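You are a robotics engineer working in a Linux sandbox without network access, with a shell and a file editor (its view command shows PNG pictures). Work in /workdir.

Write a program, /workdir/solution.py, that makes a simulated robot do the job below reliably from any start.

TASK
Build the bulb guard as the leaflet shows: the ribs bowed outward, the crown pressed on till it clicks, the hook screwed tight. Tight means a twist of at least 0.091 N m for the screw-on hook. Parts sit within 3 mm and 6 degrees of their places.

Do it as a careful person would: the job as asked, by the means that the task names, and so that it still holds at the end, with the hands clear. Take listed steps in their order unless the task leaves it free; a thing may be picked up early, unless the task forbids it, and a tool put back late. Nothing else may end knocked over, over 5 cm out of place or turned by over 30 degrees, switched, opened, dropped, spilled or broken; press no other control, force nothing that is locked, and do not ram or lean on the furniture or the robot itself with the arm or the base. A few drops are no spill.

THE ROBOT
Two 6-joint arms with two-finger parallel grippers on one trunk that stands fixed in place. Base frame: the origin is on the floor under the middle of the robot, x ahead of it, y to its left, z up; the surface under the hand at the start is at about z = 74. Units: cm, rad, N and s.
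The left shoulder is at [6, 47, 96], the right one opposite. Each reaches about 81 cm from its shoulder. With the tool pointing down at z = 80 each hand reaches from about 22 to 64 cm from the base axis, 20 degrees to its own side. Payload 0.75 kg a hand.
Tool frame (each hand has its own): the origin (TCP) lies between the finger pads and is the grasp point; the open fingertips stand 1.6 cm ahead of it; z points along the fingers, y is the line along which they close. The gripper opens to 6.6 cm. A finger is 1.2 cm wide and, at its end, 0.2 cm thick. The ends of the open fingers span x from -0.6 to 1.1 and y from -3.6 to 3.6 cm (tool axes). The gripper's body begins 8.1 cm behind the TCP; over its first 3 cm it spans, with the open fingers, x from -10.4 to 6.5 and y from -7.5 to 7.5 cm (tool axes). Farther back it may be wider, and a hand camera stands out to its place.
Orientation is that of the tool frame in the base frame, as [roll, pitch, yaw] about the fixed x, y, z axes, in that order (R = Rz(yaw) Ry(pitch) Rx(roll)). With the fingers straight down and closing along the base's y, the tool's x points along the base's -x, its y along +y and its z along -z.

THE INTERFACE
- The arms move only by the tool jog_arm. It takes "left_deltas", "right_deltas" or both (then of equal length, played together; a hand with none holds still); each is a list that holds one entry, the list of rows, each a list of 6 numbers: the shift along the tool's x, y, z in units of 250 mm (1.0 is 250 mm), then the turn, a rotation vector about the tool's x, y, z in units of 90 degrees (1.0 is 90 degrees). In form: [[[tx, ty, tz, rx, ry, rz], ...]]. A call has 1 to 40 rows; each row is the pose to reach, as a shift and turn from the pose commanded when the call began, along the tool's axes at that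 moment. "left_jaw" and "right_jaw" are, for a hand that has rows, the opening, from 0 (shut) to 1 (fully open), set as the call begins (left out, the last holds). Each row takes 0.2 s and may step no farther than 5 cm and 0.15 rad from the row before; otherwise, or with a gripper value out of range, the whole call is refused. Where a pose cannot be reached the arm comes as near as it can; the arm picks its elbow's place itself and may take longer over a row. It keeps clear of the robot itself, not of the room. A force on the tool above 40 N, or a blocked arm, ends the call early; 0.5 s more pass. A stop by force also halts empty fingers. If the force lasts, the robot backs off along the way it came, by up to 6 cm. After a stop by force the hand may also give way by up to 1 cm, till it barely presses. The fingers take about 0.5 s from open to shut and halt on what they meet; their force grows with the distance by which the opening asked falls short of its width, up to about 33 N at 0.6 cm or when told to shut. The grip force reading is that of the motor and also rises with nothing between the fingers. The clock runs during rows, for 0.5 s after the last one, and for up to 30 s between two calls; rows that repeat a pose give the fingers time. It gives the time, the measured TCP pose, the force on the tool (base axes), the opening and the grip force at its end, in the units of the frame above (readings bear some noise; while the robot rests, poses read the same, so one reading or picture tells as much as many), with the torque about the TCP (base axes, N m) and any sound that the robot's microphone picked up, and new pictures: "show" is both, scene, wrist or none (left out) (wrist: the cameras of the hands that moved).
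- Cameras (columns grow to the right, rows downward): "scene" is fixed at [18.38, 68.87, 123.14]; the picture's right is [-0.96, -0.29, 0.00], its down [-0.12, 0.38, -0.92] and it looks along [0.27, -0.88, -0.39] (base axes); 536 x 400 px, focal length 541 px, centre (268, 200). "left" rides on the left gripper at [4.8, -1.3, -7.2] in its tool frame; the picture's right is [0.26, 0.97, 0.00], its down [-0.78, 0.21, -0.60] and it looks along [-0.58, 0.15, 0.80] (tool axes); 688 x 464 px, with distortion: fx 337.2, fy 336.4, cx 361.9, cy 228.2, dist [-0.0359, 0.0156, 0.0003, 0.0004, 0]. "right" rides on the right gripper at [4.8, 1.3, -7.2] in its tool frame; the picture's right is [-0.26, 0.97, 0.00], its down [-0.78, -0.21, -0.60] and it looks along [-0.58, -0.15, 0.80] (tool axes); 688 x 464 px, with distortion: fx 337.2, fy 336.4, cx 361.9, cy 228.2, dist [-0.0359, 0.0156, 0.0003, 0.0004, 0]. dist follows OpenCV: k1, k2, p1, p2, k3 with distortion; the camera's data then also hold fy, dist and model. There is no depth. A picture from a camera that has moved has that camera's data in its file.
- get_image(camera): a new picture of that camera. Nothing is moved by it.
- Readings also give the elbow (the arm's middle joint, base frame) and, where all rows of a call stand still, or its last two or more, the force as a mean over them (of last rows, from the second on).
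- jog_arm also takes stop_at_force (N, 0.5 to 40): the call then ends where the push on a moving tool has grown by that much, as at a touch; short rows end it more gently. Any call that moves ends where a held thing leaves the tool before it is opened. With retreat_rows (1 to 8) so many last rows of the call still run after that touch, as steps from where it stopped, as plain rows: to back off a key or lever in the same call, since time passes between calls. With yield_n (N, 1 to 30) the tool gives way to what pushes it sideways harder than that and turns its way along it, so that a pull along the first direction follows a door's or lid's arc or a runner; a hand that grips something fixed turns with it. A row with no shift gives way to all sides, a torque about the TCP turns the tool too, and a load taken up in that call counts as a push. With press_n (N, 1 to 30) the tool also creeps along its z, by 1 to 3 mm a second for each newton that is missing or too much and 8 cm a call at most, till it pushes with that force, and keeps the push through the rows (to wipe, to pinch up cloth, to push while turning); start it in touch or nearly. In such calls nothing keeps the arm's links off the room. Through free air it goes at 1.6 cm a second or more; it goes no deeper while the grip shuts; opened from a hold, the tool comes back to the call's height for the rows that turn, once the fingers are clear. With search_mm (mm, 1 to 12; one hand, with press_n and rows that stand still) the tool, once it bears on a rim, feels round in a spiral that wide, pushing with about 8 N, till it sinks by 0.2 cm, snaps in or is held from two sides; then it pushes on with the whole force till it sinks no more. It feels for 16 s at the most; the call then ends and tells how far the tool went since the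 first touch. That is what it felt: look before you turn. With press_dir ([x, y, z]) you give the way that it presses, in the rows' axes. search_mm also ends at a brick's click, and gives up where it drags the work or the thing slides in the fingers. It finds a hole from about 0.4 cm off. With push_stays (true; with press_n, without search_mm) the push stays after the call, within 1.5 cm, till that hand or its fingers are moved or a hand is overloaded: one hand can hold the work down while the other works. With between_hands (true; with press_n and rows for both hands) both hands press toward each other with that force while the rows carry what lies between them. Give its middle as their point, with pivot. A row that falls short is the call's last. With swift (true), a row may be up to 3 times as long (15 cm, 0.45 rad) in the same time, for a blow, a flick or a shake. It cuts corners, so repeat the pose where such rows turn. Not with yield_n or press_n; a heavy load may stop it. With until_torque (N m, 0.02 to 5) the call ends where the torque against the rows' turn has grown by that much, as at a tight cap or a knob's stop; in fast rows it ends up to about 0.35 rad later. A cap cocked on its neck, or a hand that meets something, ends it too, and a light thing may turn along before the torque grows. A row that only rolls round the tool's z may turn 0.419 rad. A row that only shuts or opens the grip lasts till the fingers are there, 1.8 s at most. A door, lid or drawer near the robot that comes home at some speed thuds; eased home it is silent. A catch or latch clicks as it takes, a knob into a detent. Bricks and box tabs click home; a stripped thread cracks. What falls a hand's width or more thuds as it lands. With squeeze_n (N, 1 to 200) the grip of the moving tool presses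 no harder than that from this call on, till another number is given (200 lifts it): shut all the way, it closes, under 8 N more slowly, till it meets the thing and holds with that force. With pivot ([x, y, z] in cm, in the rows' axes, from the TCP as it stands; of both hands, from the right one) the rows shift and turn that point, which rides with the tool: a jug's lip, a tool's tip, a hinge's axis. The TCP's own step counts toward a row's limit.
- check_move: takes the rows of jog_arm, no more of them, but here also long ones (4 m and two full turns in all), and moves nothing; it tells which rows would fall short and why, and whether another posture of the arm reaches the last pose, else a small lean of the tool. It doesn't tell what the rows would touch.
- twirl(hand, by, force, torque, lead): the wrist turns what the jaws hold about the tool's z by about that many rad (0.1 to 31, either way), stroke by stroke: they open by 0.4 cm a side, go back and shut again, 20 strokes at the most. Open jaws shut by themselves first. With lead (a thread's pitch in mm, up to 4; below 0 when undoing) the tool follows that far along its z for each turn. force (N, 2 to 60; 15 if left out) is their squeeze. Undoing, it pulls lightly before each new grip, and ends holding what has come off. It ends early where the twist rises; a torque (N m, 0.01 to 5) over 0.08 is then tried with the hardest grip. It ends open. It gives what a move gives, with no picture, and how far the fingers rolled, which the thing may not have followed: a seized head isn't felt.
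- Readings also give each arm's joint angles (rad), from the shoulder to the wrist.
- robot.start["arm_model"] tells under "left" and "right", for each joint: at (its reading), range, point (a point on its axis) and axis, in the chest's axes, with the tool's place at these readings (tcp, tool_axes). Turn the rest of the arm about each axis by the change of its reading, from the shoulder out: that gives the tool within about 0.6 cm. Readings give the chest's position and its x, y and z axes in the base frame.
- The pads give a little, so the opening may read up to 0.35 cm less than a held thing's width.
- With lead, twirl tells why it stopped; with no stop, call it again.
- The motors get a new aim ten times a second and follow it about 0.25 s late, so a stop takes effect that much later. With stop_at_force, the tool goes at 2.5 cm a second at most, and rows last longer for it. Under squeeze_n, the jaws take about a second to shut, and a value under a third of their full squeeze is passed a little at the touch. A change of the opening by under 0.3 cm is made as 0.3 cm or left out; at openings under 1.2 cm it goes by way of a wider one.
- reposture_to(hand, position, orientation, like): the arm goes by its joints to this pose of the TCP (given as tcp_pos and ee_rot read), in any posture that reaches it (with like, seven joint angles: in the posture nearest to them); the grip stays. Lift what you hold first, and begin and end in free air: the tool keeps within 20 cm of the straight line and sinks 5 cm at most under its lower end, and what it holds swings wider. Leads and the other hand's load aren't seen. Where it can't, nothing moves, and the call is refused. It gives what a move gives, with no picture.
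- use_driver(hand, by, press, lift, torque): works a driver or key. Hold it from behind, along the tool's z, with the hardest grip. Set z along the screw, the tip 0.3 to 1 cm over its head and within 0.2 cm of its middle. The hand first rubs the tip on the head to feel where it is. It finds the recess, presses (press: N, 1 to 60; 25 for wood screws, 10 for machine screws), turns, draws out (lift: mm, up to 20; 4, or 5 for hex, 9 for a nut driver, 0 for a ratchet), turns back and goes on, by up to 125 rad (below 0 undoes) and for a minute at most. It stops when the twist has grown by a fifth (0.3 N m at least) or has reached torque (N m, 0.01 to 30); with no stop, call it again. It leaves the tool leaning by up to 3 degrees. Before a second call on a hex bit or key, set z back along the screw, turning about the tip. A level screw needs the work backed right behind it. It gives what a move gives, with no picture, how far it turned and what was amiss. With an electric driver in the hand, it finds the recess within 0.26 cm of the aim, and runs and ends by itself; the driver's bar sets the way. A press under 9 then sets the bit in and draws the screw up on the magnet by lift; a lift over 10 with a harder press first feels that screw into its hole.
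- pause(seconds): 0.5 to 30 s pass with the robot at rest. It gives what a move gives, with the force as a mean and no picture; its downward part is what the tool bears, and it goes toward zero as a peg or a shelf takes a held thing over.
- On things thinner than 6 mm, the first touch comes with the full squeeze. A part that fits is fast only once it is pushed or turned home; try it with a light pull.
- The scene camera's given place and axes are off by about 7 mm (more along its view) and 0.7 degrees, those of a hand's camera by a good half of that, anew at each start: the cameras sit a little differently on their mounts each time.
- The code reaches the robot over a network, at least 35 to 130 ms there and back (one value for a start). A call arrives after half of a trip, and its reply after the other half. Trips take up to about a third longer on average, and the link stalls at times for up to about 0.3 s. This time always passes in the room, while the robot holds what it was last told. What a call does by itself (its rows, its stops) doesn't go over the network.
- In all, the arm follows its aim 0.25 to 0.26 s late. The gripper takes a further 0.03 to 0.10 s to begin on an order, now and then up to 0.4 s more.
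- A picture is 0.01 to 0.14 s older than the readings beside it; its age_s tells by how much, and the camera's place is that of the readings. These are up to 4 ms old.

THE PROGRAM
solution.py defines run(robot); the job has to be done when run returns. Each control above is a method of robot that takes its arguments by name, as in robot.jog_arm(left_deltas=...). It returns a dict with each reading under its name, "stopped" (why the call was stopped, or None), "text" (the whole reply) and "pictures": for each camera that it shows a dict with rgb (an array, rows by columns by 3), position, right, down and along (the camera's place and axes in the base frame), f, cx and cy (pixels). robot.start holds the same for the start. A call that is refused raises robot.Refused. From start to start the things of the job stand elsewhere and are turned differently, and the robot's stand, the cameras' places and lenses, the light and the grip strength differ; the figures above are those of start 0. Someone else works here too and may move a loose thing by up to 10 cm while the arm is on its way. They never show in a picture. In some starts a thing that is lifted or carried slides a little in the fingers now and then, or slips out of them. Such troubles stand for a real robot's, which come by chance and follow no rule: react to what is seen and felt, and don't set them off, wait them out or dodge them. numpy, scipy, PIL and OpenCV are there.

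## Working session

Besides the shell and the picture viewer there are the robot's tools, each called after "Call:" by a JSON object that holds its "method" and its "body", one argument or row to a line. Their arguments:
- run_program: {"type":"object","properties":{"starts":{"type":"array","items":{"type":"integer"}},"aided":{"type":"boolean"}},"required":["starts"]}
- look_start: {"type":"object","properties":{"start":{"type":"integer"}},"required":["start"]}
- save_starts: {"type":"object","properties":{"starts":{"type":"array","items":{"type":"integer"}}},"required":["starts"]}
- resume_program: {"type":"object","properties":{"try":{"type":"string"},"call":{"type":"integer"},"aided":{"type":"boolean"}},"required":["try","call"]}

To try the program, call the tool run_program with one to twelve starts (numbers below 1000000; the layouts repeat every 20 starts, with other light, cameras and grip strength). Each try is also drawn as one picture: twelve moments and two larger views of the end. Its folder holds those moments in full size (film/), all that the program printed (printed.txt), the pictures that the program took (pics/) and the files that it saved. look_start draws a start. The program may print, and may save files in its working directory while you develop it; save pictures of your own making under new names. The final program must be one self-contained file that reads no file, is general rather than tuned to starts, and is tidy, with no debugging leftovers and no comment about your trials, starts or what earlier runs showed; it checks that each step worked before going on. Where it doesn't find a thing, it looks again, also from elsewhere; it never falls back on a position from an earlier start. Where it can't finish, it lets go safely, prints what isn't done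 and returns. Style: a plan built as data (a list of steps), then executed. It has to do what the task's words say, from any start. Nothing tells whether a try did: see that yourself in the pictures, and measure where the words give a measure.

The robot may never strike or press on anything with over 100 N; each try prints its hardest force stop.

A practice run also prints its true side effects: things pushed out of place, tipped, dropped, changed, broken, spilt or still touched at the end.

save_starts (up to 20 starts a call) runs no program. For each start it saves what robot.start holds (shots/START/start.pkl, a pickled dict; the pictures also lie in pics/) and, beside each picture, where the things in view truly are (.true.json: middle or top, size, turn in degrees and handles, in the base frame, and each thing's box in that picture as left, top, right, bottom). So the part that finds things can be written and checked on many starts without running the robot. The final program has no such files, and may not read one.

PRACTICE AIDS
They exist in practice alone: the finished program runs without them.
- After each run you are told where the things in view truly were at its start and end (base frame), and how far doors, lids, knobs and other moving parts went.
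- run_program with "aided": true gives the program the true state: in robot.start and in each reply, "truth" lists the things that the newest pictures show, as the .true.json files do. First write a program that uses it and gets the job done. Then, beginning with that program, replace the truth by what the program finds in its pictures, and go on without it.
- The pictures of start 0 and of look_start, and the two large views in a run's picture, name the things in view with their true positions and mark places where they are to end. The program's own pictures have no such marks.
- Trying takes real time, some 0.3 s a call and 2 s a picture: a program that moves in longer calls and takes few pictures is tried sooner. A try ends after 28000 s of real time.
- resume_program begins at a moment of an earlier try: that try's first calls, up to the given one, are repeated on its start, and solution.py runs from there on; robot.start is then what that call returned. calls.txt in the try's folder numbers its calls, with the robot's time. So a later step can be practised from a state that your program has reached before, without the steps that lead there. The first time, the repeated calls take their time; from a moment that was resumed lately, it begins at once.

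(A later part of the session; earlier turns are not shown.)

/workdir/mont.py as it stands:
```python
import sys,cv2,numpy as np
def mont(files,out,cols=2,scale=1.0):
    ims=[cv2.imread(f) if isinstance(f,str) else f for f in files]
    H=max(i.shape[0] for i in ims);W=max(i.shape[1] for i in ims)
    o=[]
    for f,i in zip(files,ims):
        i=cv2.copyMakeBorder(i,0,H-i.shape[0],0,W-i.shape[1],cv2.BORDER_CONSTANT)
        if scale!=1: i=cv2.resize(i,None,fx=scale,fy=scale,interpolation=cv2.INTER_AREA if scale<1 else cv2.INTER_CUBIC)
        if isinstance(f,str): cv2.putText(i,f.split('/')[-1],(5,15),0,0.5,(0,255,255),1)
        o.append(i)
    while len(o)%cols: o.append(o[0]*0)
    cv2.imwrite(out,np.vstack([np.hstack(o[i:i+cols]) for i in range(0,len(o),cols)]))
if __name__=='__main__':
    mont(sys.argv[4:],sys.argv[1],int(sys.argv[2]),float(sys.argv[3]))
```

Call:
{"method": "run_program", "body": {
  "starts": [100,101,102,103,104,105,106,107,108,109,110,111]
}}

```text
start 100: the program ran to its end; ended at 1303 s after 836 calls; force stops 0; side effects: none; picture: runs/048_start100/film.png
truly, at the start (base frame, cm): guard collar middle [44.0, -8.2, 76.9], turned -93.0 degrees; holder bush middle [37.1, 5.1, 77.3], turned -93.0 degrees; curved guard rib middle [40.6, 12.5, 82.9], turned -3.0 degrees; curved guard rib middle [40.9, 18.7, 82.9], turned -3.0 degrees; curved guard rib middle [41.2, 24.9, 82.9], turned -3.0 degrees; curved guard rib middle [37.7, -28.4, 82.9], turned -3.0 degrees; curved guard rib middle [37.5, -34.6, 82.9], turned -3.0 degrees; curved guard rib middle [37.2, -40.8, 82.9], turned -3.0 degrees; guard hoop middle [52.3, 10.4, 76.8], turned -93.0 degrees; guard crown middle [51.7, -25.6, 77.7], turned -93.0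 degrees; screw-on hook middle [36.4, -20.4, 78.9], turned -93.0 degrees; bulb guard jig board middle [44.0, -8.2, 75.6], turned -93.0 degrees; bulb guard leaflet middle [77.0, -8.7, 87.3], turned -88.0 degrees
truly, at the end (base frame, cm): guard collar middle [33.2, -1.9, 76.9], turned -95.0 degrees; holder bush middle [33.2, -1.8, 77.7], turned -97.0 degrees; curved guard rib middle [37.2, 0.0, 83.2], turned 25.0 degrees; curved guard rib middle [33.7, 2.5, 83.2], turned 83.0 degrees; curved guard rib middle [29.7, 0.7, 83.2], turned 146.0 degrees; curved guard rib middle [36.7, -4.5, 83.2], turned -38.0 degrees; curved guard rib middle [32.8, -6.2, 83.2], turned -95.0 degrees; curved guard rib middle [29.3, -3.7, 83.2], turned -154.0 degrees; guard hoop middle [33.2, -1.9, 83.8], turned -161.0 degrees; guard crown middle [33.2, -1.9, 90.8], turned -95.0 degrees; screw-on hook middle [33.2, -1.9, 94.3], turned -160.0 degrees; bulb guard jig board middle [44.0, -8.2, 75.6], turned -93.0 degrees
M0@18 M1@45 M2@83 M3@130 M4@188 M5@377 M6@482 M7@522 M8@568 M9@606    call 651 jog_arm None {'heard': 'snap'}
M10@657 found hook board [ -7.01 -12.51   0.  ] 0.0 view 0
pull 1 0.74 3.09 3.09
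M11@725    call 812 jog_arm stopped in row 16 (right hand): the torque grew by the amount asked; c=m {}
strokes 10 2.35
M12@822 M13@830 M14@836

start 101: the program ran to its end; ended at 1359 s after 815 calls; force stops 0; side effects: none; picture: runs/048_start101/film.png
truly, at the start (base frame, cm): guard collar middle [49.2, -0.9, 76.9], turned -90.0 degrees; holder bush middle [41.6, 12.0, 77.3], turned -90.0 degrees; curved guard rib middle [44.8, 19.6, 82.9], turned 0.0 degrees; curved guard rib middle [44.8, 25.8, 82.9], turned 0.0 degrees; curved guard rib middle [44.7, 32.0, 82.9], turned 0.0 degrees; curved guard rib middle [44.0, -21.4, 82.9], turned 0.0 degrees; curved guard rib middle [44.1, -27.6, 82.9], turned 0.0 degrees; curved guard rib middle [44.1, -33.8, 82.9], turned 0.0 degrees; guard hoop middle [56.6, 18.1, 76.8], turned -90.0 degrees; guard crown middle [57.8, -17.9, 77.7], turned -90.0 degrees; screw-on hook middle [42.3, -13.5, 78.9], turned -90.0 degrees; bulb guard jig board middle [49.2, -0.9, 75.6], turned -90.0 degrees
truly, at the end (base frame, cm): guard collar middle [36.7, 0.0, 76.9], turned -112.0 degrees; holder bush middle [36.7, 0.0, 77.7], turned -120.0 degrees; curved guard rib middle [41.0, 0.6, 83.2], turned 9.0 degrees; curved guard rib middle [38.3, 4.0, 83.2], turned 69.0 degrees; curved guard rib middle [34.0, 3.4, 83.2], turned 128.0 degrees; curved guard rib middle [39.5, -3.4, 83.2], turned -51.0 degrees; curved guard rib middle [35.0, -4.0, 83.2], turned -111.0 degrees; curved guard rib middle [32.4, -0.5, 83.2], turned -171.0 degrees; guard hoop middle [36.7, 0.0, 83.8], turned -177.0 degrees; guard crown middle [36.7, 0.0, 90.8], turned -82.0 degrees; screw-on hook middle [36.6, 0.0, 94.3],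 turned -173.0 degrees
M0@18 M1@47 M2@98 M3@147 M4@243 M5@361 M6@422 M7@461 M8@506 trace hoop left True 0.89 [-0.06 -0.04 -0.11  0.26 -1.7  -0.74] call 525
M9@547    call 598 jog_arm None {'heard': 'snap'}
M10@604 found hook board [ -7.   -12.52   0.  ] 0.0 view 0
trace hook right True 0.91 [  0.08  -0.02  -0.02   0.02  -1.1  -17.14] call 629
pull 1 0.47 3.04 3.04
M11@694    call 788 jog_arm stopped in row 10 (right hand): the torque grew by the amount asked; c=m {}
strokes 10 2.35
M12@796 M13@804 M14@815

start 102: the program ran to its end; ended at 1174 s after 641 calls; force stops 0; side effects: none; picture: runs/048_start102/film.png
truly, at the start (base frame, cm): guard collar middle [43.1, -0.6, 76.9], turned -92.0 degrees; holder bush middle [36.0, 12.6, 77.3], turned -92.0 degrees; curved guard rib middle [39.4, 20.0, 82.9], turned -2.0 degrees; curved guard rib middle [39.6, 26.2, 82.9], turned -2.0 degrees; curved guard rib middle [39.8, 32.4, 82.9], turned -2.0 degrees; curved guard rib middle [37.2, -21.0, 82.9], turned -2.0 degrees; curved guard rib middle [37.0, -27.2, 82.9], turned -2.0 degrees; curved guard rib middle [36.8, -33.4, 82.9], turned -2.0 degrees; guard hoop middle [51.2, 18.1, 76.8], turned -92.0 degrees; guard crown middle [51.1, -17.9, 77.7], turned -92.0 degrees; screw-on hook middle [35.7, -13.0, 78.9], turned -92.0 degrees; bulb guard jig board middle [43.1, -0.6, 75.6], turned -92.0 degrees; bulb guard leaflet middle [73.3, 5.2, 87.3], turned -93.0 degrees
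truly, at the end (base frame, cm): guard collar middle [32.7, 0.7, 76.9], turned -46.0 degrees; holder bush middle [32.7, 0.7, 77.7], turned -48.0 degrees; curved guard rib middle [37.0, 1.9, 83.2], turned 15.0 degrees; curved guard rib middle [33.9, 5.0, 83.2], turned 75.0 degrees; curved guard rib middle [30.0, 3.8, 83.2], turned 135.0 degrees; curved guard rib middle [35.7, -2.4, 83.2], turned -49.0 degrees; curved guard rib middle [31.8, -3.5, 83.2], turned -105.0 degrees; curved guard rib middle [28.8, -0.4, 83.3], turned -165.0 degrees; guard hoop middle [33.1, 0.7, 83.8], turned -173.0 degrees; guard crown middle [32.7, 0.7, 90.8], turned -106.0 degrees; screw-on hook middle [32.7, 0.7, 94.3], turned -175.0 degrees; bulb guard jig board middle [43.1, -0.6, 75.6], turned -92.0 degrees
M0@18 M1@45 M2@83 M3@122 M4@166 M5@206 M6@245 M7@300 M8@346 M9@386    call 434 jog_arm None {'heard': 'snap'}
M10@440 found hook board [ -7.   -12.52   0.  ] 0.0 view 0
pull 1 0.8 3.06 3.05
M11@538    call 622 jog_arm stopped in row 15 (right hand): the torque grew by the amount asked; c=m {}
strokes 10 2.36
M12@627 M13@635 M14@641

start 103: the program ran to its end; ended at 1187 s after 691 calls; force stops 0; side effects: none; picture: runs/048_start103/film.png
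truly, at the start (base frame, cm): guard collar middle [44.8, 10.8, 76.9], turned -91.0 degrees; holder bush middle [37.6, 23.9, 77.3], turned -91.0 degrees; curved guard rib middle [40.9, 31.4, 82.9], turned -1.0 degrees; curved guard rib middle [41.0, 37.6, 82.9], turned -1.0 degrees; curved guard rib middle [41.2, 43.8, 82.9], turned -1.0 degrees; curved guard rib middle [39.2, -9.6, 82.9], turned -1.0 degrees; curved guard rib middle [39.1, -15.8, 82.9], turned -1.0 degrees; curved guard rib middle [38.9, -22.0, 82.9], turned -1.0 degrees; guard hoop middle [52.7, 29.7, 76.8], turned -91.0 degrees; guard crown middle [53.0, -6.4, 77.7], turned -91.0 degrees; screw-on hook middle [37.6, -1.6, 78.9], turned -91.0 degrees; bulb guard jig board middle [44.8, 10.8, 75.6], turned -91.0 degrees; bulb guard leaflet middle [77.2, 1.8, 87.3], turned -79.0 degrees
truly, at the end (base frame, cm): guard collar middle [35.8, -1.4, 76.9], turned -148.0 degrees; holder bush middle [35.7, -1.4, 77.7], turned 92.0 degrees; curved guard rib middle [39.6, 0.7, 83.2], turned 31.0 degrees; curved guard rib middle [35.8, 2.7, 83.3], turned 93.0 degrees; curved guard rib middle [32.1, 0.5, 83.2], turned 152.0 degrees; curved guard rib middle [39.6, -3.4, 83.2], turned -26.0 degrees; curved guard rib middle [35.7, -5.7, 83.2], turned -92.0 degrees; curved guard rib middle [32.2, -3.9, 83.2], turned -147.0 degrees; guard hoop middle [35.9, -1.7, 83.8], turned -153.0 degrees; guard crown middle [35.8, -1.4, 90.8], turned -60.0 degrees; screw-on hook middle [35.7, -1.5, 94.3], turned -103.0 degrees; bulb guard jig board middle [44.8, 10.8, 75.6], turned -91.0 degrees
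M0@18 stand the collar within reach of both hands: the collar is not where it was
found collar board [-4.84 -2.87  0.  ] 0.0 view 0
M1@87 M2@123 M3@180 M4@218 M5@282 M6@345 M7@387 M8@429 M9@463    call 500 jog_arm None {'heard': 'snap'}
M10@506 found hook board [-7.96  4.87  0.  ] 0.0 view 0
pull 1 0.72 3.06 3.06
M11@571    call 659 jog_arm stopped in row 3 (left hand): the torque grew by the amount asked; c=m {}
   call 669 jog_arm stopped in row 6 (left hand): the torque grew by the amount asked; c=m {}
strokes 11 2.3
M12@672 M13@680 M14@691

start 104: the program ran to its end; ended at 1231 s after 762 calls; force stops 0; side effects: none; picture: runs/048_start104/film.png
truly, at the start (base frame, cm): guard collar middle [45.5, 3.5, 76.9], turned -89.0 degrees; holder bush middle [37.8, 16.4, 77.3], turned -89.0 degrees; curved guard rib middle [40.8, 23.9, 82.9], turned 1.0 degrees; curved guard rib middle [40.7, 30.1, 82.9], turned 1.0 degrees; curved guard rib middle [40.6, 36.3, 82.9], turned 1.0 degrees; curved guard rib middle [40.6, -17.1, 82.9], turned 1.0 degrees; curved guard rib middle [40.8, -23.3, 82.9], turned 1.0 degrees; curved guard rib middle [40.9, -29.5, 82.9], turned 1.0 degrees; guard hoop middle [52.6, 22.7, 76.8], turned -89.0 degrees; guard crown middle [54.4, -13.3, 77.7], turned -89.0 degrees; screw-on hook middle [38.8, -9.2, 78.9], turned -89.0 degrees; bulb guard jig board middle [45.5, 3.5, 75.6], turned -89.0 degrees
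truly, at the end (base frame, cm): guard collar middle [33.6, -0.4, 76.9], turned -37.0 degrees; holder bush middle [33.7, -0.3, 77.7], turned -98.0 degrees; curved guard rib middle [37.7, 1.3, 83.2], turned 22.0 degrees; curved guard rib middle [34.1, 4.0, 83.2], turned 84.0 degrees; curved guard rib middle [30.1, 2.2, 83.2], turned 146.0 degrees; curved guard rib middle [37.1, -2.9, 83.2], turned -36.0 degrees; curved guard rib middle [33.3, -4.7, 83.2], turned -95.0 degrees; curved guard rib middle [29.7, -2.1, 83.2], turned -155.0 degrees; guard hoop middle [33.7, -0.3, 83.8], turned 138.0 degrees; guard crown middle [33.6, -0.4, 90.8], turned -68.0 degrees; screw-on hook middle [33.7, -0.3, 94.3], turned 13.0 degrees; bulb guard jig board middle [45.5, 3.5, 75.6], turned -89.0 degrees
M0@18 M1@83 M2@124 M3@166 M4@209 M5@276 M6@327 M7@393 M8@451 M9@494    call 569 jog_arm None {'heard': 'snap'}
M10@575 found hook board [  6.29 -26.13   0.  ] 0.0 view 0
pull 0 0.36 2.86 2.85
M11@645    call 742 jog_arm stopped in row 10 (right hand): the torque grew by the amount asked; c=m {}
strokes 10 2.36
M12@749 M13@756 M14@762

start 105: the program ran to its end; ended at 1264 s after 708 calls; force stops 0; side effects: none; picture: runs/048_start105/film.png
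truly, at the start (base frame, cm): guard collar middle [41.9, 15.1, 76.9], turned -90.0 degrees; holder bush middle [34.3, 28.1, 77.3], turned -90.0 degrees; curved guard rib middle [37.4, 35.6, 82.9], turned 0.0 degrees; curved guard rib middle [37.4, 41.8, 82.9], turned 0.0 degrees; curved guard rib middle [37.4, 48.0, 82.9], turned 0.0 degrees; curved guard rib middle [36.7, -5.4, 82.9], turned 0.0 degrees; curved guard rib middle [36.7, -11.6, 82.9], turned 0.0 degrees; curved guard rib middle [36.7, -17.8, 82.9], turned 0.0 degrees; guard hoop middle [49.3, 34.2, 76.8], turned -90.0 degrees; guard crown middle [50.5, -1.8, 77.7], turned -90.0 degrees; screw-on hook middle [34.9, 2.5, 78.9], turned -90.0 degrees; bulb guard jig board middle [41.9, 15.1, 75.6], turned -90.0 degrees; bulb guard leaflet middle [70.0, 9.6, 87.3], turned -91.0 degrees
truly, at the end (base frame, cm): guard collar middle [35.8, -0.3, 76.9], turned 23.0 degrees; holder bush middle [35.7, -0.2, 77.7], turned -157.0 degrees; curved guard rib middle [39.8, 1.5, 83.2], turned 25.0 degrees; curved guard rib middle [36.6, 4.0, 83.2], turned 83.0 degrees; curved guard rib middle [32.5, 2.2, 83.2], turned 143.0 degrees; curved guard rib middle [39.3, -2.8, 83.2], turned -34.0 degrees; curved guard rib middle [35.1, -4.6, 83.2], turned -99.0 degrees; curved guard rib middle [31.9, -2.0, 83.2], turned -158.0 degrees; guard hoop middle [36.1, -0.4, 83.8], turned -160.0 degrees; guard crown middle [35.8, -0.3, 90.8], turned -98.0 degrees; screw-on hook middle [35.8, -0.2, 94.3], turned 90.0 degrees; bulb guard jig board middle [41.9, 15.1, 75.6], turned -90.0 degrees
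M0@18 trace hook left True 0.82 [ 0.03 -0.   -0.17  0.08  0.97 17.31] call 36
M1@72 M2@110 M3@158 M4@201 M5@268 trace rib 4 right True 0.99 [ 0.01 -0.22 -0.01 -1.06  0.06  0.19] call 307
M6@312 M7@359 M8@420 M9@465    call 511 jog_arm None {'heard': 'snap'}
M10@517 found hook board [-10.09   0.66   0.  ] 0.0 view 0
pull 1 0.68 3.05 3.05
M11@590    call 683 jog_arm stopped in row 16 (left hand): the torque grew by the amount asked; c=m {}
strokes 10 2.34
M12@689 M13@697 M14@708

start 106: the program ran to its end; ended at 1167 s after 635 calls; force stops 0; side effects: none; picture: runs/048_start106/film.png
truly, at the start (base frame, cm): guard collar middle [43.1, 6.9, 76.9], turned -89.0 degrees; holder bush middle [35.4, 19.8, 77.3], turned -89.0 degrees; curved guard rib middle [38.4, 27.3, 82.9], turned 1.0 degrees; curved guard rib middle [38.3, 33.5, 82.9], turned 1.0 degrees; curved guard rib middle [38.1, 39.7, 82.9], turned 1.0 degrees; curved guard rib middle [38.3, -13.7, 82.9], turned 1.0 degrees; curved guard rib middle [38.4, -19.9, 82.9], turned 1.0 degrees; curved guard rib middle [38.5, -26.1, 82.9], turned 1.0 degrees; guard hoop middle [50.2, 26.1, 76.8], turned -89.0 degrees; guard crown middle [52.0, -9.9, 77.7], turned -89.0 degrees; screw-on hook middle [36.4, -5.8, 78.9], turned -89.0 degrees; bulb guard jig board middle [43.1, 6.9, 75.6], turned -89.0 degrees; bulb guard leaflet middle [76.6, 0.5, 87.3], turned -76.0 degrees
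truly, at the end (base frame, cm): guard collar middle [36.2, 0.3, 76.9], turned -152.0 degrees; holder bush middle [36.2, 0.2, 77.7], turned -122.0 degrees; curved guard rib middle [40.2, 2.2, 83.2], turned 25.0 degrees; curved guard rib middle [36.1, 4.6, 83.2], turned 89.0 degrees; curved guard rib middle [32.7, 2.7, 83.2], turned 148.0 degrees; curved guard rib middle [40.0, -1.9, 83.2], turned -31.0 degrees; curved guard rib middle [36.3, -3.9, 83.2], turned -93.0 degrees; curved guard rib middle [32.6, -1.6, 83.3], turned -152.0 degrees; guard hoop middle [36.5, 0.5, 83.9], turned -163.0 degrees; guard crown middle [36.2, 0.3, 90.8], turned -64.0 degrees; screw-on hook middle [36.3, 0.3, 94.3], turned 22.0 degrees; bulb guard jig board middle [43.1, 6.9, 75.6], turned -89.0 degrees
M0@18 M1@77 M2@115 trace rib 1 left True 0.96 [-0.01  0.19 -0.27  0.92  0.12  0.17] call 151
M3@156 M4@196 M5@243 M6@287 M7@330 M8@368 M9@409    call 450 jog_arm None {'heard': 'snap'}
M10@456 found hook board [  6.03 -26.25   0.  ] 0.0 view 0
trace hook right True 0.87 [ 0.04  0.01  0.1  -1.07  0.08  0.2 ] call 515
pull 1 0.79 3.14 3.15
M11@525    call 613 jog_arm stopped in row 9 (right hand): the torque grew by the amount asked; c=m {}
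strokes 10 2.35
M12@621 M13@629 M14@635

start 107: the program ran to its end; ended at 1244 s after 783 calls; force stops 0; side effects: none; picture: runs/048_start107/film.png
truly, at the start (base frame, cm): guard collar middle [43.9, 13.9, 76.9], turned -92.0 degrees; holder bush middle [36.9, 27.2, 77.3], turned -92.0 degrees; curved guard rib middle [40.4, 34.5, 82.9], turned -2.0 degrees; curved guard rib middle [40.6, 40.7, 82.9], turned -2.0 degrees; curved guard rib middle [40.9, 46.9, 82.9], turned -2.0 degrees; curved guard rib middle [37.8, -6.4, 82.9], turned -2.0 degrees; curved guard rib middle [37.5, -12.6, 82.9], turned -2.0 degrees; curved guard rib middle [37.3, -18.8, 82.9], turned -2.0 degrees; guard hoop middle [52.1, 32.6, 76.8], turned -92.0 degrees; guard crown middle [51.7, -3.4, 77.7], turned -92.0 degrees; screw-on hook middle [36.4, 1.6, 78.9], turned -92.0 degrees; bulb guard jig board middle [43.9, 13.9, 75.6], turned -92.0 degrees
truly, at the end (base frame, cm): guard collar middle [35.3, 0.0, 76.9], turned -44.0 degrees; holder bush middle [35.3, 0.1, 77.7], turned -163.0 degrees; curved guard rib middle [39.5, 1.2, 83.2], turned 16.0 degrees; curved guard rib middle [36.5, 4.2, 83.2], turned 78.0 degrees; curved guard rib middle [32.3, 3.1, 83.2], turned 135.0 degrees; curved guard rib middle [38.5, -3.0, 83.2], turned -43.0 degrees; curved guard rib middle [34.3, -4.2, 83.2], turned -105.0 degrees; curved guard rib middle [31.2, -1.3, 83.2], turned -164.0 degrees; guard hoop middle [35.4, 0.0, 83.8], turned -171.0 degrees; guard crown middle [35.3, 0.0, 90.8], turned -104.0 degrees; screw-on hook middle [35.3, 0.1, 94.3], turned 86.0 degrees; bulb guard jig board middle [43.9, 13.9, 75.6], turned -92.0 degrees
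M0@18 M1@77 M2@115 M3@181 M4@225 M5@272 M6@402 M7@453 M8@510 M9@552    call 604 jog_arm None {'heard': 'snap'}
M10@610 found hook board [-9.88  1.68  0.  ] 0.0 view 0
trace hook left True 0.92 [ 0.09 -0.01 -0.02  0.4  -1.24  4.34] call 664
pull 0 0.59 3.08 3.08
M11@677    call 764 jog_arm stopped in row 10 (left hand): the torque grew by the amount asked; c=m {}
strokes 10 2.39
M12@770 M13@777 M14@783

start 108: the program ran to its end; ended at 1273 s after 732 calls; force stops 0; side effects: none; picture: runs/048_start108/film.png
truly, at the start (base frame, cm): guard collar middle [44.7, -2.0, 76.9], turned -92.0 degrees; holder bush middle [37.6, 11.2, 77.3], turned -92.0 degrees; curved guard rib middle [41.0, 18.6, 82.9], turned -2.0 degrees; curved guard rib middle [41.2, 24.8, 82.9], turned -2.0 degrees; curved guard rib middle [41.4, 31.0, 82.9], turned -2.0 degrees; curved guard rib middle [38.8, -22.4, 82.9], turned -2.0 degrees; curved guard rib middle [38.6, -28.6, 82.9], turned -2.0 degrees; curved guard rib middle [38.4, -34.8, 82.9], turned -2.0 degrees; guard hoop middle [52.7, 16.7, 76.8], turned -92.0 degrees; guard crown middle [52.6, -19.3, 77.7], turned -92.0 degrees; screw-on hook middle [37.3, -14.4, 78.9], turned -92.0 degrees; bulb guard jig board middle [44.7, -2.0, 75.6], turned -92.0 degrees; bulb guard leaflet middle [74.3, -14.9, 87.3], turned -89.0 degrees
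truly, at the end (base frame, cm): guard collar middle [34.3, 0.1, 76.9], turned -53.0 degrees; holder bush middle [34.3, 0.2, 77.7], turned -113.0 degrees; curved guard rib middle [38.5, 0.6, 83.2], turned 7.0 degrees; curved guard rib middle [36.1, 4.1, 83.2], turned 65.0 degrees; curved guard rib middle [32.0, 3.7, 83.2], turned 126.0 degrees; curved guard rib middle [37.0, -3.1, 83.2], turned -52.0 degrees; curved guard rib middle [32.7, -3.9, 83.2], turned -114.0 degrees; curved guard rib middle [30.2, -0.2, 83.3], turned -175.0 degrees; guard hoop middle [34.6, 0.1, 83.8], turned 179.0 degrees; guard crown middle [34.3, 0.1, 90.8], turned -54.0 degrees; screw-on hook middle [34.2, 0.1, 94.3], turned 174.0 degrees; bulb guard jig board middle [44.7, -2.0, 75.6], turned -92.0 degrees
M0@28 M1@60 trace bush left True 0.92 [-0.03  0.08 -0.01  2.78  1.5  -0.2 ] call 102
M2@107 trace rib 1 left True 0.99 [ 0.01 -0.09 -0.37 -0.41  0.07  0.23] call 160
M3@171 M4@212 M5@259 M6@304 trace rib 5 right True 0.96 [-0.14 -0.14 -0.3  -0.65  0.8  -0.19] call 325
M7@367 trace rib 6 right True 0.93 [-0.11  0.27 -0.4   1.3   0.65 -0.39] call 400
M8@439 trace hoop left True 0.91 [ 0.11 -0.09 -0.09 -0.33  0.18 -1.49] call 460
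M9@474    call 535 jog_arm None {'heard': 'snap'}
M10@541 found hook board [ -7.01 -12.52   0.  ] 0.0 view 0
pull 0 0.62 3.09 3.09
M11@607    call 684 jog_arm stopped in row 3 (right hand): the torque grew by the amount asked; c=m {}
   call 703 jog_arm stopped in row 13 (right hand): the torque grew by the amount asked; c=m {}
strokes 11 2.36
M12@713 M13@721 M14@732

start 109: the program ran to its end; ended at 1402 s after 849 calls; force stops 0; side effects: none; picture: runs/048_start109/film.png
truly, at the start (base frame, cm): guard collar middle [42.9, -6.4, 76.9], turned -89.0 degrees; holder bush middle [35.3, 6.5, 77.3], turned -89.0 degrees; curved guard rib middle [38.5, 14.0, 82.9], turned 1.0 degrees; curved guard rib middle [38.4, 20.2, 82.9], turned 1.0 degrees; curved guard rib middle [38.4, 26.4, 82.9], turned 1.0 degrees; curved guard rib middle [37.8, -27.0, 82.9], turned 1.0 degrees; curved guard rib middle [37.9, -33.2, 82.9], turned 1.0 degrees; curved guard rib middle [37.9, -39.4, 82.9], turned 1.0 degrees; guard hoop middle [50.3, 12.6, 76.8], turned -89.0 degrees; guard crown middle [51.6, -23.4, 77.7], turned -89.0 degrees; screw-on hook middle [36.1, -19.1, 78.9], turned -89.0 degrees; bulb guard jig board middle [42.9, -6.4, 75.6], turned -89.0 degrees; bulb guard leaflet middle [73.8, 0.1, 87.3], turned -90.0 degrees
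truly, at the end (base frame, cm): guard collar middle [32.2, -0.3, 76.9], turned -99.0 degrees; holder bush middle [32.2, -0.4, 77.7], turned -99.0 degrees; curved guard rib middle [36.3, 1.2, 83.2], turned 21.0 degrees; curved guard rib middle [32.9, 4.0, 83.2], turned 81.0 degrees; curved guard rib middle [28.8, 2.4, 83.2], turned 142.0 degrees; curved guard rib middle [35.7, -2.9, 83.2], turned -40.0 degrees; curved guard rib middle [31.5, -4.5, 83.2], turned -100.0 degrees; curved guard rib middle [28.1, -1.6, 83.2], turned -158.0 degrees; guard hoop middle [32.2, -0.1, 83.8], turned -153.0 degrees; guard crown middle [32.2, -0.3, 90.8], turned -99.0 degrees; screw-on hook middle [32.2, -0.3, 94.3], turned -173.0 degrees; bulb guard jig board middle [43.0, -6.4, 75.6], turned -89.0 degrees
M0@18 M1@46 M2@82 M3@130 stand rib 2 in a slot, bowed outward: the rib 2 did not go into its slot
M4@363 M5@426 trace rib 4 right True 0.94 [-0.02 -0.25 -0.23 -1.13  0.25  0.51] call 464
M6@469 trace rib 5 right True 0.97 [ 0.21 -0.16 -0.42 -0.75 -1.    0.55] call 532
M7@537 M8@598 M9@637    call 681 jog_arm None {'heard': 'snap'}
M10@687 found hook board [ -7.01 -12.53   0.  ] 0.0 view 0
pull 0 0.59 3.04 3.05
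M11@751    call 830 jog_arm stopped in row 14 (right hand): the torque grew by the amount asked; c=m {}
strokes 10 2.37
M12@836 M13@843 M14@849

start 110: the program ran to its end; ended at 1311 s after 757 calls; force stops 0; side effects: none; picture: runs/048_start110/film.png
truly, at the start (base frame, cm): guard collar middle [49.7, 1.3, 76.9], turned -90.0 degrees; holder bush middle [42.2, 14.3, 77.3], turned -90.0 degrees; curved guard rib middle [45.4, 21.8, 82.9], turned 0.0 degrees; curved guard rib middle [45.4, 28.0, 82.9], turned 0.0 degrees; curved guard rib middle [45.5, 34.2, 82.9], turned 0.0 degrees; curved guard rib middle [44.3, -19.2, 82.9], turned 0.0 degrees; curved guard rib middle [44.3, -25.4, 82.9], turned 0.0 degrees; curved guard rib middle [44.3, -31.6, 82.9], turned 0.0 degrees; guard hoop middle [57.2, 20.3, 76.8], turned -90.0 degrees; guard crown middle [58.1, -15.7, 77.7], turned -90.0 degrees; screw-on hook middle [42.6, -11.2, 78.9], turned -90.0 degrees; bulb guard jig board middle [49.7, 1.3, 75.6], turned -90.0 degrees
truly, at the end (base frame, cm): guard collar middle [42.0, 7.0, 76.9], turned -96.0 degrees; holder bush middle [42.0, 7.0, 77.7], turned 84.0 degrees; curved guard rib middle [46.0, 8.8, 83.2], turned 25.0 degrees; curved guard rib middle [42.2, 11.3, 83.2], turned 86.0 degrees; curved guard rib middle [38.5, 9.5, 83.2], turned 144.0 degrees; curved guard rib middle [45.5, 4.4, 83.2], turned -36.0 degrees; curved guard rib middle [41.5, 2.7, 83.2], turned -96.0 degrees; curved guard rib middle [38.0, 5.2, 83.2], turned -157.0 degrees; guard hoop middle [42.0, 7.0, 83.8], turned -151.0 degrees; guard crown middle [42.0, 7.0, 90.8], turned -67.0 degrees; screw-on hook middle [42.0, 7.0, 94.5], turned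 17.0 degrees
M0@18 M1@78 M2@118 M3@154 M4@202 M5@259 trace rib 4 right True 0.99 [-0.   -0.21 -0.02 -0.98  0.1   0.36] call 300
trace rib 4 right True 0.98 [-0.08 -0.19 -0.01 -0.89  0.49 -0.06] call 307
M6@337 M7@390 M8@430 M9@470    call 525 jog_arm None {'heard': 'snap'}
M10@531 found hook board [ -0.04 -11.33   0.  ] 0.0 view 0
pull 1 0.45 2.7 2.7
M11@611    call 682 jog_arm stopped in row 3 (right hand): the torque grew by the amount asked; c=m {}
   call 692 jog_arm stopped in row 8 (right hand): the torque grew by the amount asked; c=m {}
screw the hook tight: the rows must be a list of 1 to 40 entries
Traceback (most recent call last):
  File "/workdir/core.py", line 1903, in carry_out
    action(builder, *arguments)
    ~~~~~~^^^^^^^^^^^^^^^^^^^^^
  File "/workdir/core.py", line 1836, in tighten_hook
    stopped = arm.roll(2.2 - arm.angles @ arm.chain.roll, 0.1, until_torque=0.1)["stopped"]
              ~~~~~~~~^^^^^^^^^^^^^^^^^^^^^^^^^^^^^^^^^^^^^^^^^^^^^^^^^^^^^^^^^^
  File "/workdir/core.py", line 859, in roll
    return self.send([self.aim + turn * self.chain.roll for turn in turns], **options)
           ~~~~~~~~~^^^^^^^^^^^^^^^^^^^^^^^^^^^^^^^^^^^^^^^^^^^^^^^^^^^^^^^^^^^^^^^^^^
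  File "/workdir/core.py", line 788, in send
    reply = self.cell.call("jog_arm", **options)
  File "/workdir/dev2.py", line 11, in call
    r=base.call(s,control,**a)
  File "/workdir/core.py", line 976, in call
    reply = getattr(self.robot, control)(**arguments)
Refused: the rows must be a list of 1 to 40 entries
screw the hook tight: the left hand has no free way to [ 26.  28. 103.]
screw the hook tight: the right arm cannot reach [40.  3. 96.]
screw the hook tight: the right arm cannot reach [40.  3. 96.]
screw the hook tight: the right arm cannot reach [40.  3. 96.]
screw the hook tight: the right arm cannot reach [40.  3. 96.]
M12@749 FAILED screw the hook tight

start 111: the program ran to its end; ended at 1243 s after 713 calls; force stops 0; side effects: none; picture: runs/048_start111/film.png
truly, at the start (base frame, cm): guard collar middle [44.4, 1.4, 76.9], turned -91.0 degrees; holder bush middle [37.2, 14.5, 77.3], turned -91.0 degrees; curved guard rib middle [40.5, 21.9, 82.9], turned -1.0 degrees; curved guard rib middle [40.6, 28.1, 82.9], turned -1.0 degrees; curved guard rib middle [40.8, 34.3, 82.9], turned -1.0 degrees; curved guard rib middle [38.7, -19.0, 82.9], turned -1.0 degrees; curved guard rib middle [38.6, -25.2, 82.9], turned -1.0 degrees; curved guard rib middle [38.5, -31.4, 82.9], turned -1.0 degrees; guard hoop middle [52.3, 20.2, 76.8], turned -91.0 degrees; guard crown middle [52.6, -15.8, 77.7], turned -91.0 degrees; screw-on hook middle [37.2, -11.1, 78.9], turned -91.0 degrees; bulb guard jig board middle [44.4, 1.4, 75.6], turned -91.0 degrees
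truly, at the end (base frame, cm): guard collar middle [35.6, 1.8, 76.9], turned -165.0 degrees; holder bush middle [35.6, 1.9, 77.7], turned -45.0 degrees; curved guard rib middle [39.5, 2.8, 83.3], turned 15.0 degrees; curved guard rib middle [36.6, 6.0, 83.2], turned 76.0 degrees; curved guard rib middle [32.5, 4.9, 83.2], turned 135.0 degrees; curved guard rib middle [38.6, -1.4, 83.2], turned -48.0 degrees; curved guard rib middle [34.4, -2.4, 83.2], turned -107.0 degrees; curved guard rib middle [31.4, 0.7, 83.2], turned -165.0 degrees; guard hoop middle [35.7, 1.8, 83.8], turned -168.0 degrees; guard crown middle [35.6, 1.8, 90.8], turned -165.0 degrees; screw-on hook middle [35.6, 1.8, 94.3], turned -1.0 degrees; bulb guard jig board middle [44.4, 1.4, 75.6], turned -91.0 degrees
M0@18 M1@86 M2@118 M3@161 M4@219 trace rib 3 left True 0.96 [-0.11 -0.13 -0.48 -0.62  0.64  0.06] call 252
M5@275 M6@320 M7@386 M8@432 M9@475    call 523 jog_arm None {'heard': 'snap'}
M10@529 found hook board [ 3.35 -9.18  0.  ] 0.0 view 0
trace hook right True 0.95 [-0.03 -0.    0.14 -2.04 -1.39  0.12] call 589
pull 1 0.62 3.16 3.15
M11@600    call 692 jog_arm stopped in row 19 (right hand): the torque grew by the amount asked; c=m {}
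strokes 10 2.3
M12@700 M13@707 M14@713
```

```bash
cd /workdir; ls runs/048_start102 | grep -v '^[lo][0-9]'; ls runs/048_start102/film; for s in 100 102 103 105 106 108 110; do echo == $s; grep -E 'push|crown press|sink crown|inspect' runs/048_start$s/debug.txt | cut -c1-260; done
```

```text
calls.txt
debug.txt
film
film.png
looks.txt
mark_0.pkl
mark_1.pkl
mark_10.pkl
mark_11.pkl
mark_12.pkl
mark_13.pkl
mark_14.pkl
mark_2.pkl
mark_3.pkl
mark_4.pkl
mark_5.pkl
mark_6.pkl
mark_7.pkl
mark_8.pkl
mark_9.pkl
pics
printed.txt
solution.py
00_0s.png
01_55s.png
02_98s.png
03_129s.png
04_182s.png
05_259s.png
06_375s.png
07_525s.png
08_763s.png
09_900s.png
10_1054s.png
11_1174s.png
== 100
sink crown right 0 aim [-0.06 -0.15] landed [0.05 0.01 0.16] seen [0.04 0.07 0.13] tilt [-0.71 -0.    0.11] mouth [ 0.02 -0.06] call 650
push 6 [-1.  -0.4 10.5] None
crown press 6 snap [-0.   -0.12 -0.02]
inspect {'board': 1.0, 'holders': 0.83, 'rib 1': 0.93, 'rib 2': 0.9, 'rib 3': 0.9, 'rib 4': 0.95, 'rib 5': 1.0, 'rib 6': 0.88, 'collar': 0.87, 'crown': 0.99, 'hoop': 0.95, 'bush': 0.48, 'hook': 0.95, 'left': 0.98} 2.48
== 102
sink crown right 0 aim [-0.03 -0.1 ] landed [-0.04 -0.07  0.49] seen [0.03 0.02 0.42] tilt [-1.03  0.31 -0.3 ] mouth [ 0.02 -0.01] call 431
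push 6 [-2.7 -4.4  3.3] None
crown press 6  [0.08 0.02 0.37]
push 12 [-1.9 -1.6 10.4] None
crown press 12 snap [ 0.04 -0.12  0.04]
inspect {'board': 1.0, 'holders': 0.88, 'rib 1': 0.88, 'rib 2': 0.89, 'rib 3': 1.0, 'rib 4': 1.0, 'rib 5': 1.0, 'rib 6': 0.9, 'collar': 0.9, 'crown': 1.0, 'hoop': 0.49, 'bush': 0.61, 'hook': 1.0, 'left': 1.0} 2.44
== 103
sink crown right 0 aim [-0.07 -0.03] landed [-0.06 -0.    0.23] seen [0.07 0.06 0.2 ] tilt [-0.3   0.57 -0.65] mouth [0.04 0.02] call 499
push 6 [1.  1.3 9.6] None
crown press 6 snap [-0.1  -0.01  0.  ]
inspect {'board': 1.0, 'holders': 0.92, 'rib 1': 0.67, 'rib 2': 0.76, 'rib 3': 0.63, 'rib 4': 0.93, 'rib 5': 0.92, 'rib 6': 0.76, 'collar': 0.42, 'crown': 0.24, 'hoop': 0.9, 'bush': 0.42, 'hook': 0.58, 'left': 1.0} 2.53
inspect {'board': 0.97, 'holders': 0.81, 'rib 1': 1.0, 'rib 2': 0.76, 'rib 3': 0.44, 'rib 4': 0.9, 'rib 5': 0.96, 'rib 6': 0.89, 'collar': 0.96, 'crown': 0.99, 'hoop': 0.4, 'bush': 0.81, 'hook': 0.74, 'right': 1.0} 2.48
== 105
sink crown right 0 aim [-0.08 -0.02] landed [0.04 0.12 0.09] seen [-0.02  0.06  0.1 ] tilt [-0.27  0.4   0.01] mouth [-0.03  0.08] call 508
push 6 [ 0.2 -0.6  8.7] None
crown press 6  [-0.09  0.    0.11]
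push 12 [ 1.8  4.3 14.8] None
crown press 12 snap [-0.14 -0.1  -0.06]
inspect {'board': 0.93, 'holders': 0.95, 'rib 1': 0.61, 'rib 2': 0.74, 'rib 3': 0.72, 'rib 4': 1.0, 'rib 5': 0.96, 'rib 6': 0.65, 'collar': 0.81, 'crown': 1.0, 'hoop': 0.58, 'bush': 0.36, 'hook': 0.96, 'left': 1.0} 2.46
inspect {'board': 0.94, 'holders': 0.97, 'rib 1': 1.0, 'rib 2': 1.0, 'rib 3': 0.89, 'rib 4': 0.83, 'rib 5': 0.93, 'rib 6': 0.93, 'collar': 0.8, 'crown': 1.0, 'hoop': 0.45, 'bush': 0.52, 'hook': 1.0, 'right': 1.0} 2.47
== 106
sink crown right 0 aim [0.   0.08] landed [0.13 0.01 0.15] seen [0.14 0.07 0.14] tilt [ 0.09  0.3  -0.65] mouth [0.09 0.11] call 449
push 6 [-2.  -1.9 11.5] None
crown press 6 snap [-0.01  0.06 -0.02]
inspect {'board': 0.97, 'holders': 0.91, 'rib 1': 0.64, 'rib 2': 0.78, 'rib 3': 0.78, 'rib 4': 0.95, 'rib 5': 0.47, 'rib 6': 0.69, 'collar': 0.71, 'crown': 0.99, 'hoop': 0.51, 'bush': 0.85, 'hook': 0.99, 'left': 0.99} 2.45
== 108
sink crown right 0 aim [-0.05  0.02] landed [ 0.15 -0.04  0.97] seen [ 0.17 -0.04  0.94] tilt [-0.1  -0.04  0.06] mouth [0.02 0.03] call 515
sink crown right 1 aim [-0.11  0.06] landed [-0.19  0.1   1.08] seen [-0.15  0.05  1.02] tilt [-0.18  0.58  0.07] mouth [0.03 0.03] call 523
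sink crown right 2 aim [-0.04  0.01] landed [0.05 0.02 0.17] seen [ 0.1  -0.05  0.13] tilt [ 0.16  0.11 -0.31] mouth [0.06 0.02] call 532
push 6 [-1.  -1.   8.5] None
crown press 6  [0.16 0.01 0.16]
push 12 [ 2.8  2.6 18.8] None
crown press 12 snap [ 0.17 -0.03  0.02]
inspect {'board': 0.98, 'holders': 0.85, 'rib 1': 0.97, 'rib 2': 0.98, 'rib 3': 0.89, 'rib 4': 0.33, 'rib 5': 0.94, 'rib 6': 0.95, 'collar': 0.84, 'hoop': 0.43, 'hook': 0.73, 'crown': 0.99, 'bush': 0.63, 'left': 0.99} 2.45
inspect {'board': 0.97, 'holders': 0.94, 'rib 1': 0.94, 'rib 2': 1.0, 'rib 3': 0.93, 'rib 4': 0.91, 'rib 5': 0.94, 'rib 6': 0.93, 'collar': 0.9, 'hoop': 0.47, 'hook': 1.0, 'crown': 1.0, 'bush': 0.71, 'right': 1.0} 2.45
== 110
sink crown right 0 aim [-0.17 -0.04] landed [-0.15  0.03  0.86] seen [-0.2   0.06  0.8 ] tilt [ 0.12  0.36 -0.55] mouth [-0.11 -0.01] call 515
sink crown right 1 aim [-0.16 -0.04] landed [ 0.06 -0.02  0.08] seen [0.03 0.07 0.27] tilt [-0.31  0.5  -0.25] mouth [-0.03  0.  ] call 524
push 6 [-3.8 -5.1  7.6] None
crown press 6 snap [-0.07 -0.   -0.06]
```

View /workdir/runs/048_start110/film.png

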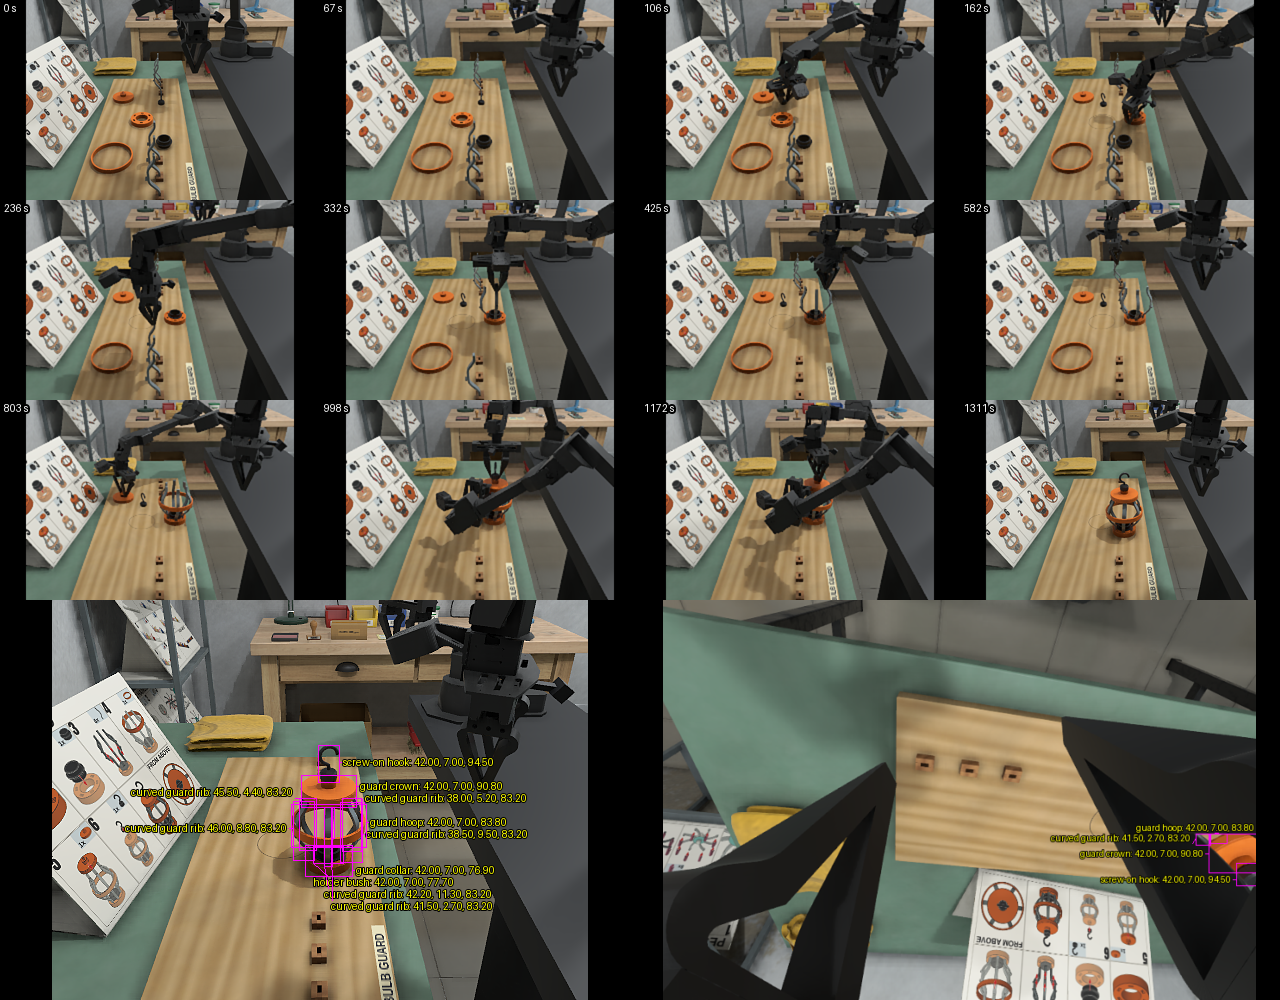

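```bash
cd /workdir; ls runs/048_start102 | grep '^o' | tail -5; ls runs/048_start108 | grep '^o' | tail -3;  sed -n '600,752p' runs/048_start110/calls.txt | cut -c1-200 | tail -90
```

```text
o0595_r.jpg
o0601_r.jpg
o0610_r.jpg
o0619_r.jpg
o0639_l.jpg
o0698_r.jpg
o0725_l.jpg
o0730_r.jpg
663 1104.0 s jog_arm
664 1105.4 s jog_arm
665 1112.5 s jog_arm
666 1113.7 s jog_arm
667 1115.9 s jog_arm
668 1116.7 s jog_arm
669 1116.9 s get_image
670 1118.8 s jog_arm
671 1119.9 s jog_arm
672 1120.9 s jog_arm
673 1122.4 s jog_arm
674 1131.0 s jog_arm
675 1132.2 s jog_arm
676 1134.5 s jog_arm
677 1135.4 s jog_arm
678 1135.5 s get_image
679 1137.1 s jog_arm
680 1138.2 s jog_arm
681 1139.6 s jog_arm
682 1140.9 s jog_arm
683 1143.0 s jog_arm
684 1145.0 s jog_arm
685 1147.0 s jog_arm
686 1149.1 s jog_arm
687 1151.1 s jog_arm
688 1153.1 s jog_arm
689 1155.2 s jog_arm
690 1157.2 s jog_arm
691 1159.2 s jog_arm
692 1161.8 s jog_arm
693 1163.9 s jog_arm
694 1165.9 s jog_arm
695 1167.9 s jog_arm
696 1170.0 s jog_arm
697 1172.1 s jog_arm
698 1174.1 s jog_arm
699 1176.1 s jog_arm
700 1178.1 s jog_arm
701 1180.2 s jog_arm
702 1181.5 s jog_arm
703 1183.7 s jog_arm
704 1184.6 s jog_arm
705 1184.7 s get_image
706 1191.5 s jog_arm
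707 1193.5 s jog_arm
708 1195.4 s jog_arm
709 1196.9 s jog_arm
710 1198.5 s jog_arm
711 1201.0 s jog_arm
712 1202.7 s jog_arm
713 1204.3 s jog_arm
714 1205.5 s jog_arm
715 1207.2 s jog_arm
716 1232.5 s jog_arm
717 1233.4 s jog_arm
718 1234.3 s jog_arm
719 1234.4 s get_image
720 1242.5 s jog_arm
721 1243.9 s jog_arm
722 1245.3 s jog_arm
723 1246.6 s jog_arm
724 1247.6 s jog_arm
725 1247.8 s get_image
726 1250.3 s jog_arm
727 1251.5 s jog_arm
728 1252.5 s jog_arm
729 1253.8 s jog_arm
730 1254.6 s jog_arm
731 1254.7 s get_image
732 1256.2 s jog_arm
733 1257.2 s jog_arm
734 1258.8 s jog_arm
735 1265.0 s jog_arm
736 1267.0 s jog_arm
737 1269.1 s jog_arm
738 1271.1 s jog_arm
739 1272.4 s jog_arm
740 1274.0 s jog_arm
741 1275.7 s jog_arm
742 1277.0 s jog_arm
743 1278.2 s jog_arm
744 1279.4 s jog_arm
745 1280.7 s jog_arm
746 1281.9 s jog_arm
747 1283.2 s jog_arm
748 1284.3 s pause
749 1285.5 s jog_arm
750 1286.8 s jog_arm
751 1295.7 s jog_arm
752 1297.1 s jog_arm
```

```bash
cd /workdir; python3 mont.py my/m1.jpg 2 0.55 runs/048_start110/o0669_r.jpg runs/048_start110/o0678_r.jpg runs/048_start110/o0705_r.jpg runs/048_start110/o0719_r.jpg; tail -12 runs/048_start110/looks.txt | cut -c1-250; tail -8 runs/048_start110/debug.txt | cut -c1-250
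```

```text
621 ('right',) board:92/226 holders:79/34 rib4:91/11 rib5:100/6 rib6:92/13 crown:100/154 hoop:94/103 hook:80/109 right:100/161
630 ('right',) board:96/179 rib4:70/40 rib5:100/10 rib6:77/13 collar:88/8 crown:95/118 hoop:76/112 hook:95/187 right:100/141
639 ('right',) board:89/194 rib4:65/31 rib5:80/5 rib6:94/16 collar:100/1 crown:99/139 hoop:88/98 hook:96/147 right:100/134
646 ('right',) board:88/196 rib4:83/29 rib5:100/4 rib6:100/15 crown:100/126 hoop:90/97 hook:95/130 right:100/132
653 ('right',) board:91/203 rib4:76/21 rib5:100/5 rib6:80/15 crown:95/129 hoop:87/106 hook:96/136 right:100/133
660 ('right',) board:88/201 rib4:79/29 rib5:100/5 rib6:100/13 crown:94/126 hoop:92/106 hook:93/152 right:100/133
669 ('right',) board:86/200 rib4:84/19 rib5:100/5 rib6:92/12 crown:100/124 hoop:93/106 hook:98/145 right:100/135
678 ('right',) board:96/191 rib4:82/28 rib5:100/8 rib6:75/8 crown:100/114 hoop:91/123 hook:96/202 right:100/143
705 ('right',) board:82/137 rib1:29/35 rib5:17/18 collar:25/4 crown:97/148 hoop:97/71 hook:94/158 right:99/163
720 ('right',) board:90/156 holders:100/17 rib1:33/12 rib4:100/8 rib5:33/12 crown:99/131 hoop:81/75 hook:70/103 right:100/152
726 ('right',) board:95/154 rib1:86/14 rib4:100/9 crown:98/126 hoop:88/94 hook:70/109 right:100/159
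732 ('right',) board:94/146 rib1:100/16 rib4:87/15 collar:0/2 crown:96/137 hoop:96/111 hook:62/119 right:99/160
pull 1 0.45 2.7 2.7
trace rib 4 None True 0.83 [ 0.   -0.   -0.    0.22  0.54 -0.63] call 646
trace rib 6 None True 1.0 [ 0.    0.   -0.   -0.54  0.03  0.23] call 660
trace rib 1 None False 0.7 [0. 0. 0. 0. 0. 0.] call 705
trace rib 5 None False 0.7 [0. 0. 0. 0. 0. 0.] call 705
trace collar None True 0.86 [ 0.02 -2.9   0.21 -4.74  0.15 -9.92] call 720
trace rib 1 None False 0.7 [0. 0. 0. 0. 0. 0.] call 720
trace rib 5 None False 0.7 [0. 0. 0. 0. 0. 0.] call 720[ WARN:0@0.081] global loadsave.cpp:275 findDecoder imread_('runs/048_start110/o0719_r.jpg'): can't open/read file: check file path/integrity
Traceback (most recent call last):
  File "/workdir/mont.py", line 14, in <module>
    mont(sys.argv[4:],sys.argv[1],int(sys.argv[2]),float(sys.argv[3]))
    ~~~~^^^^^^^^^^^^^^^^^^^^^^^^^^^^^^^^^^^^^^^^^^^^^^^^^^^^^^^^^^^^^^
  File "/workdir/mont.py", line 4, in mont
    H=max(i.shape[0] for i in ims);W=max(i.shape[1] for i in ims)
  File "/workdir/mont.py", line 4, in <genexpr>
    H=max(i.shape[0] for i in ims);W=max(i.shape[1] for i in ims)
          ^^^^^^^
AttributeError: 'NoneType' object has no attribute 'shape'
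```

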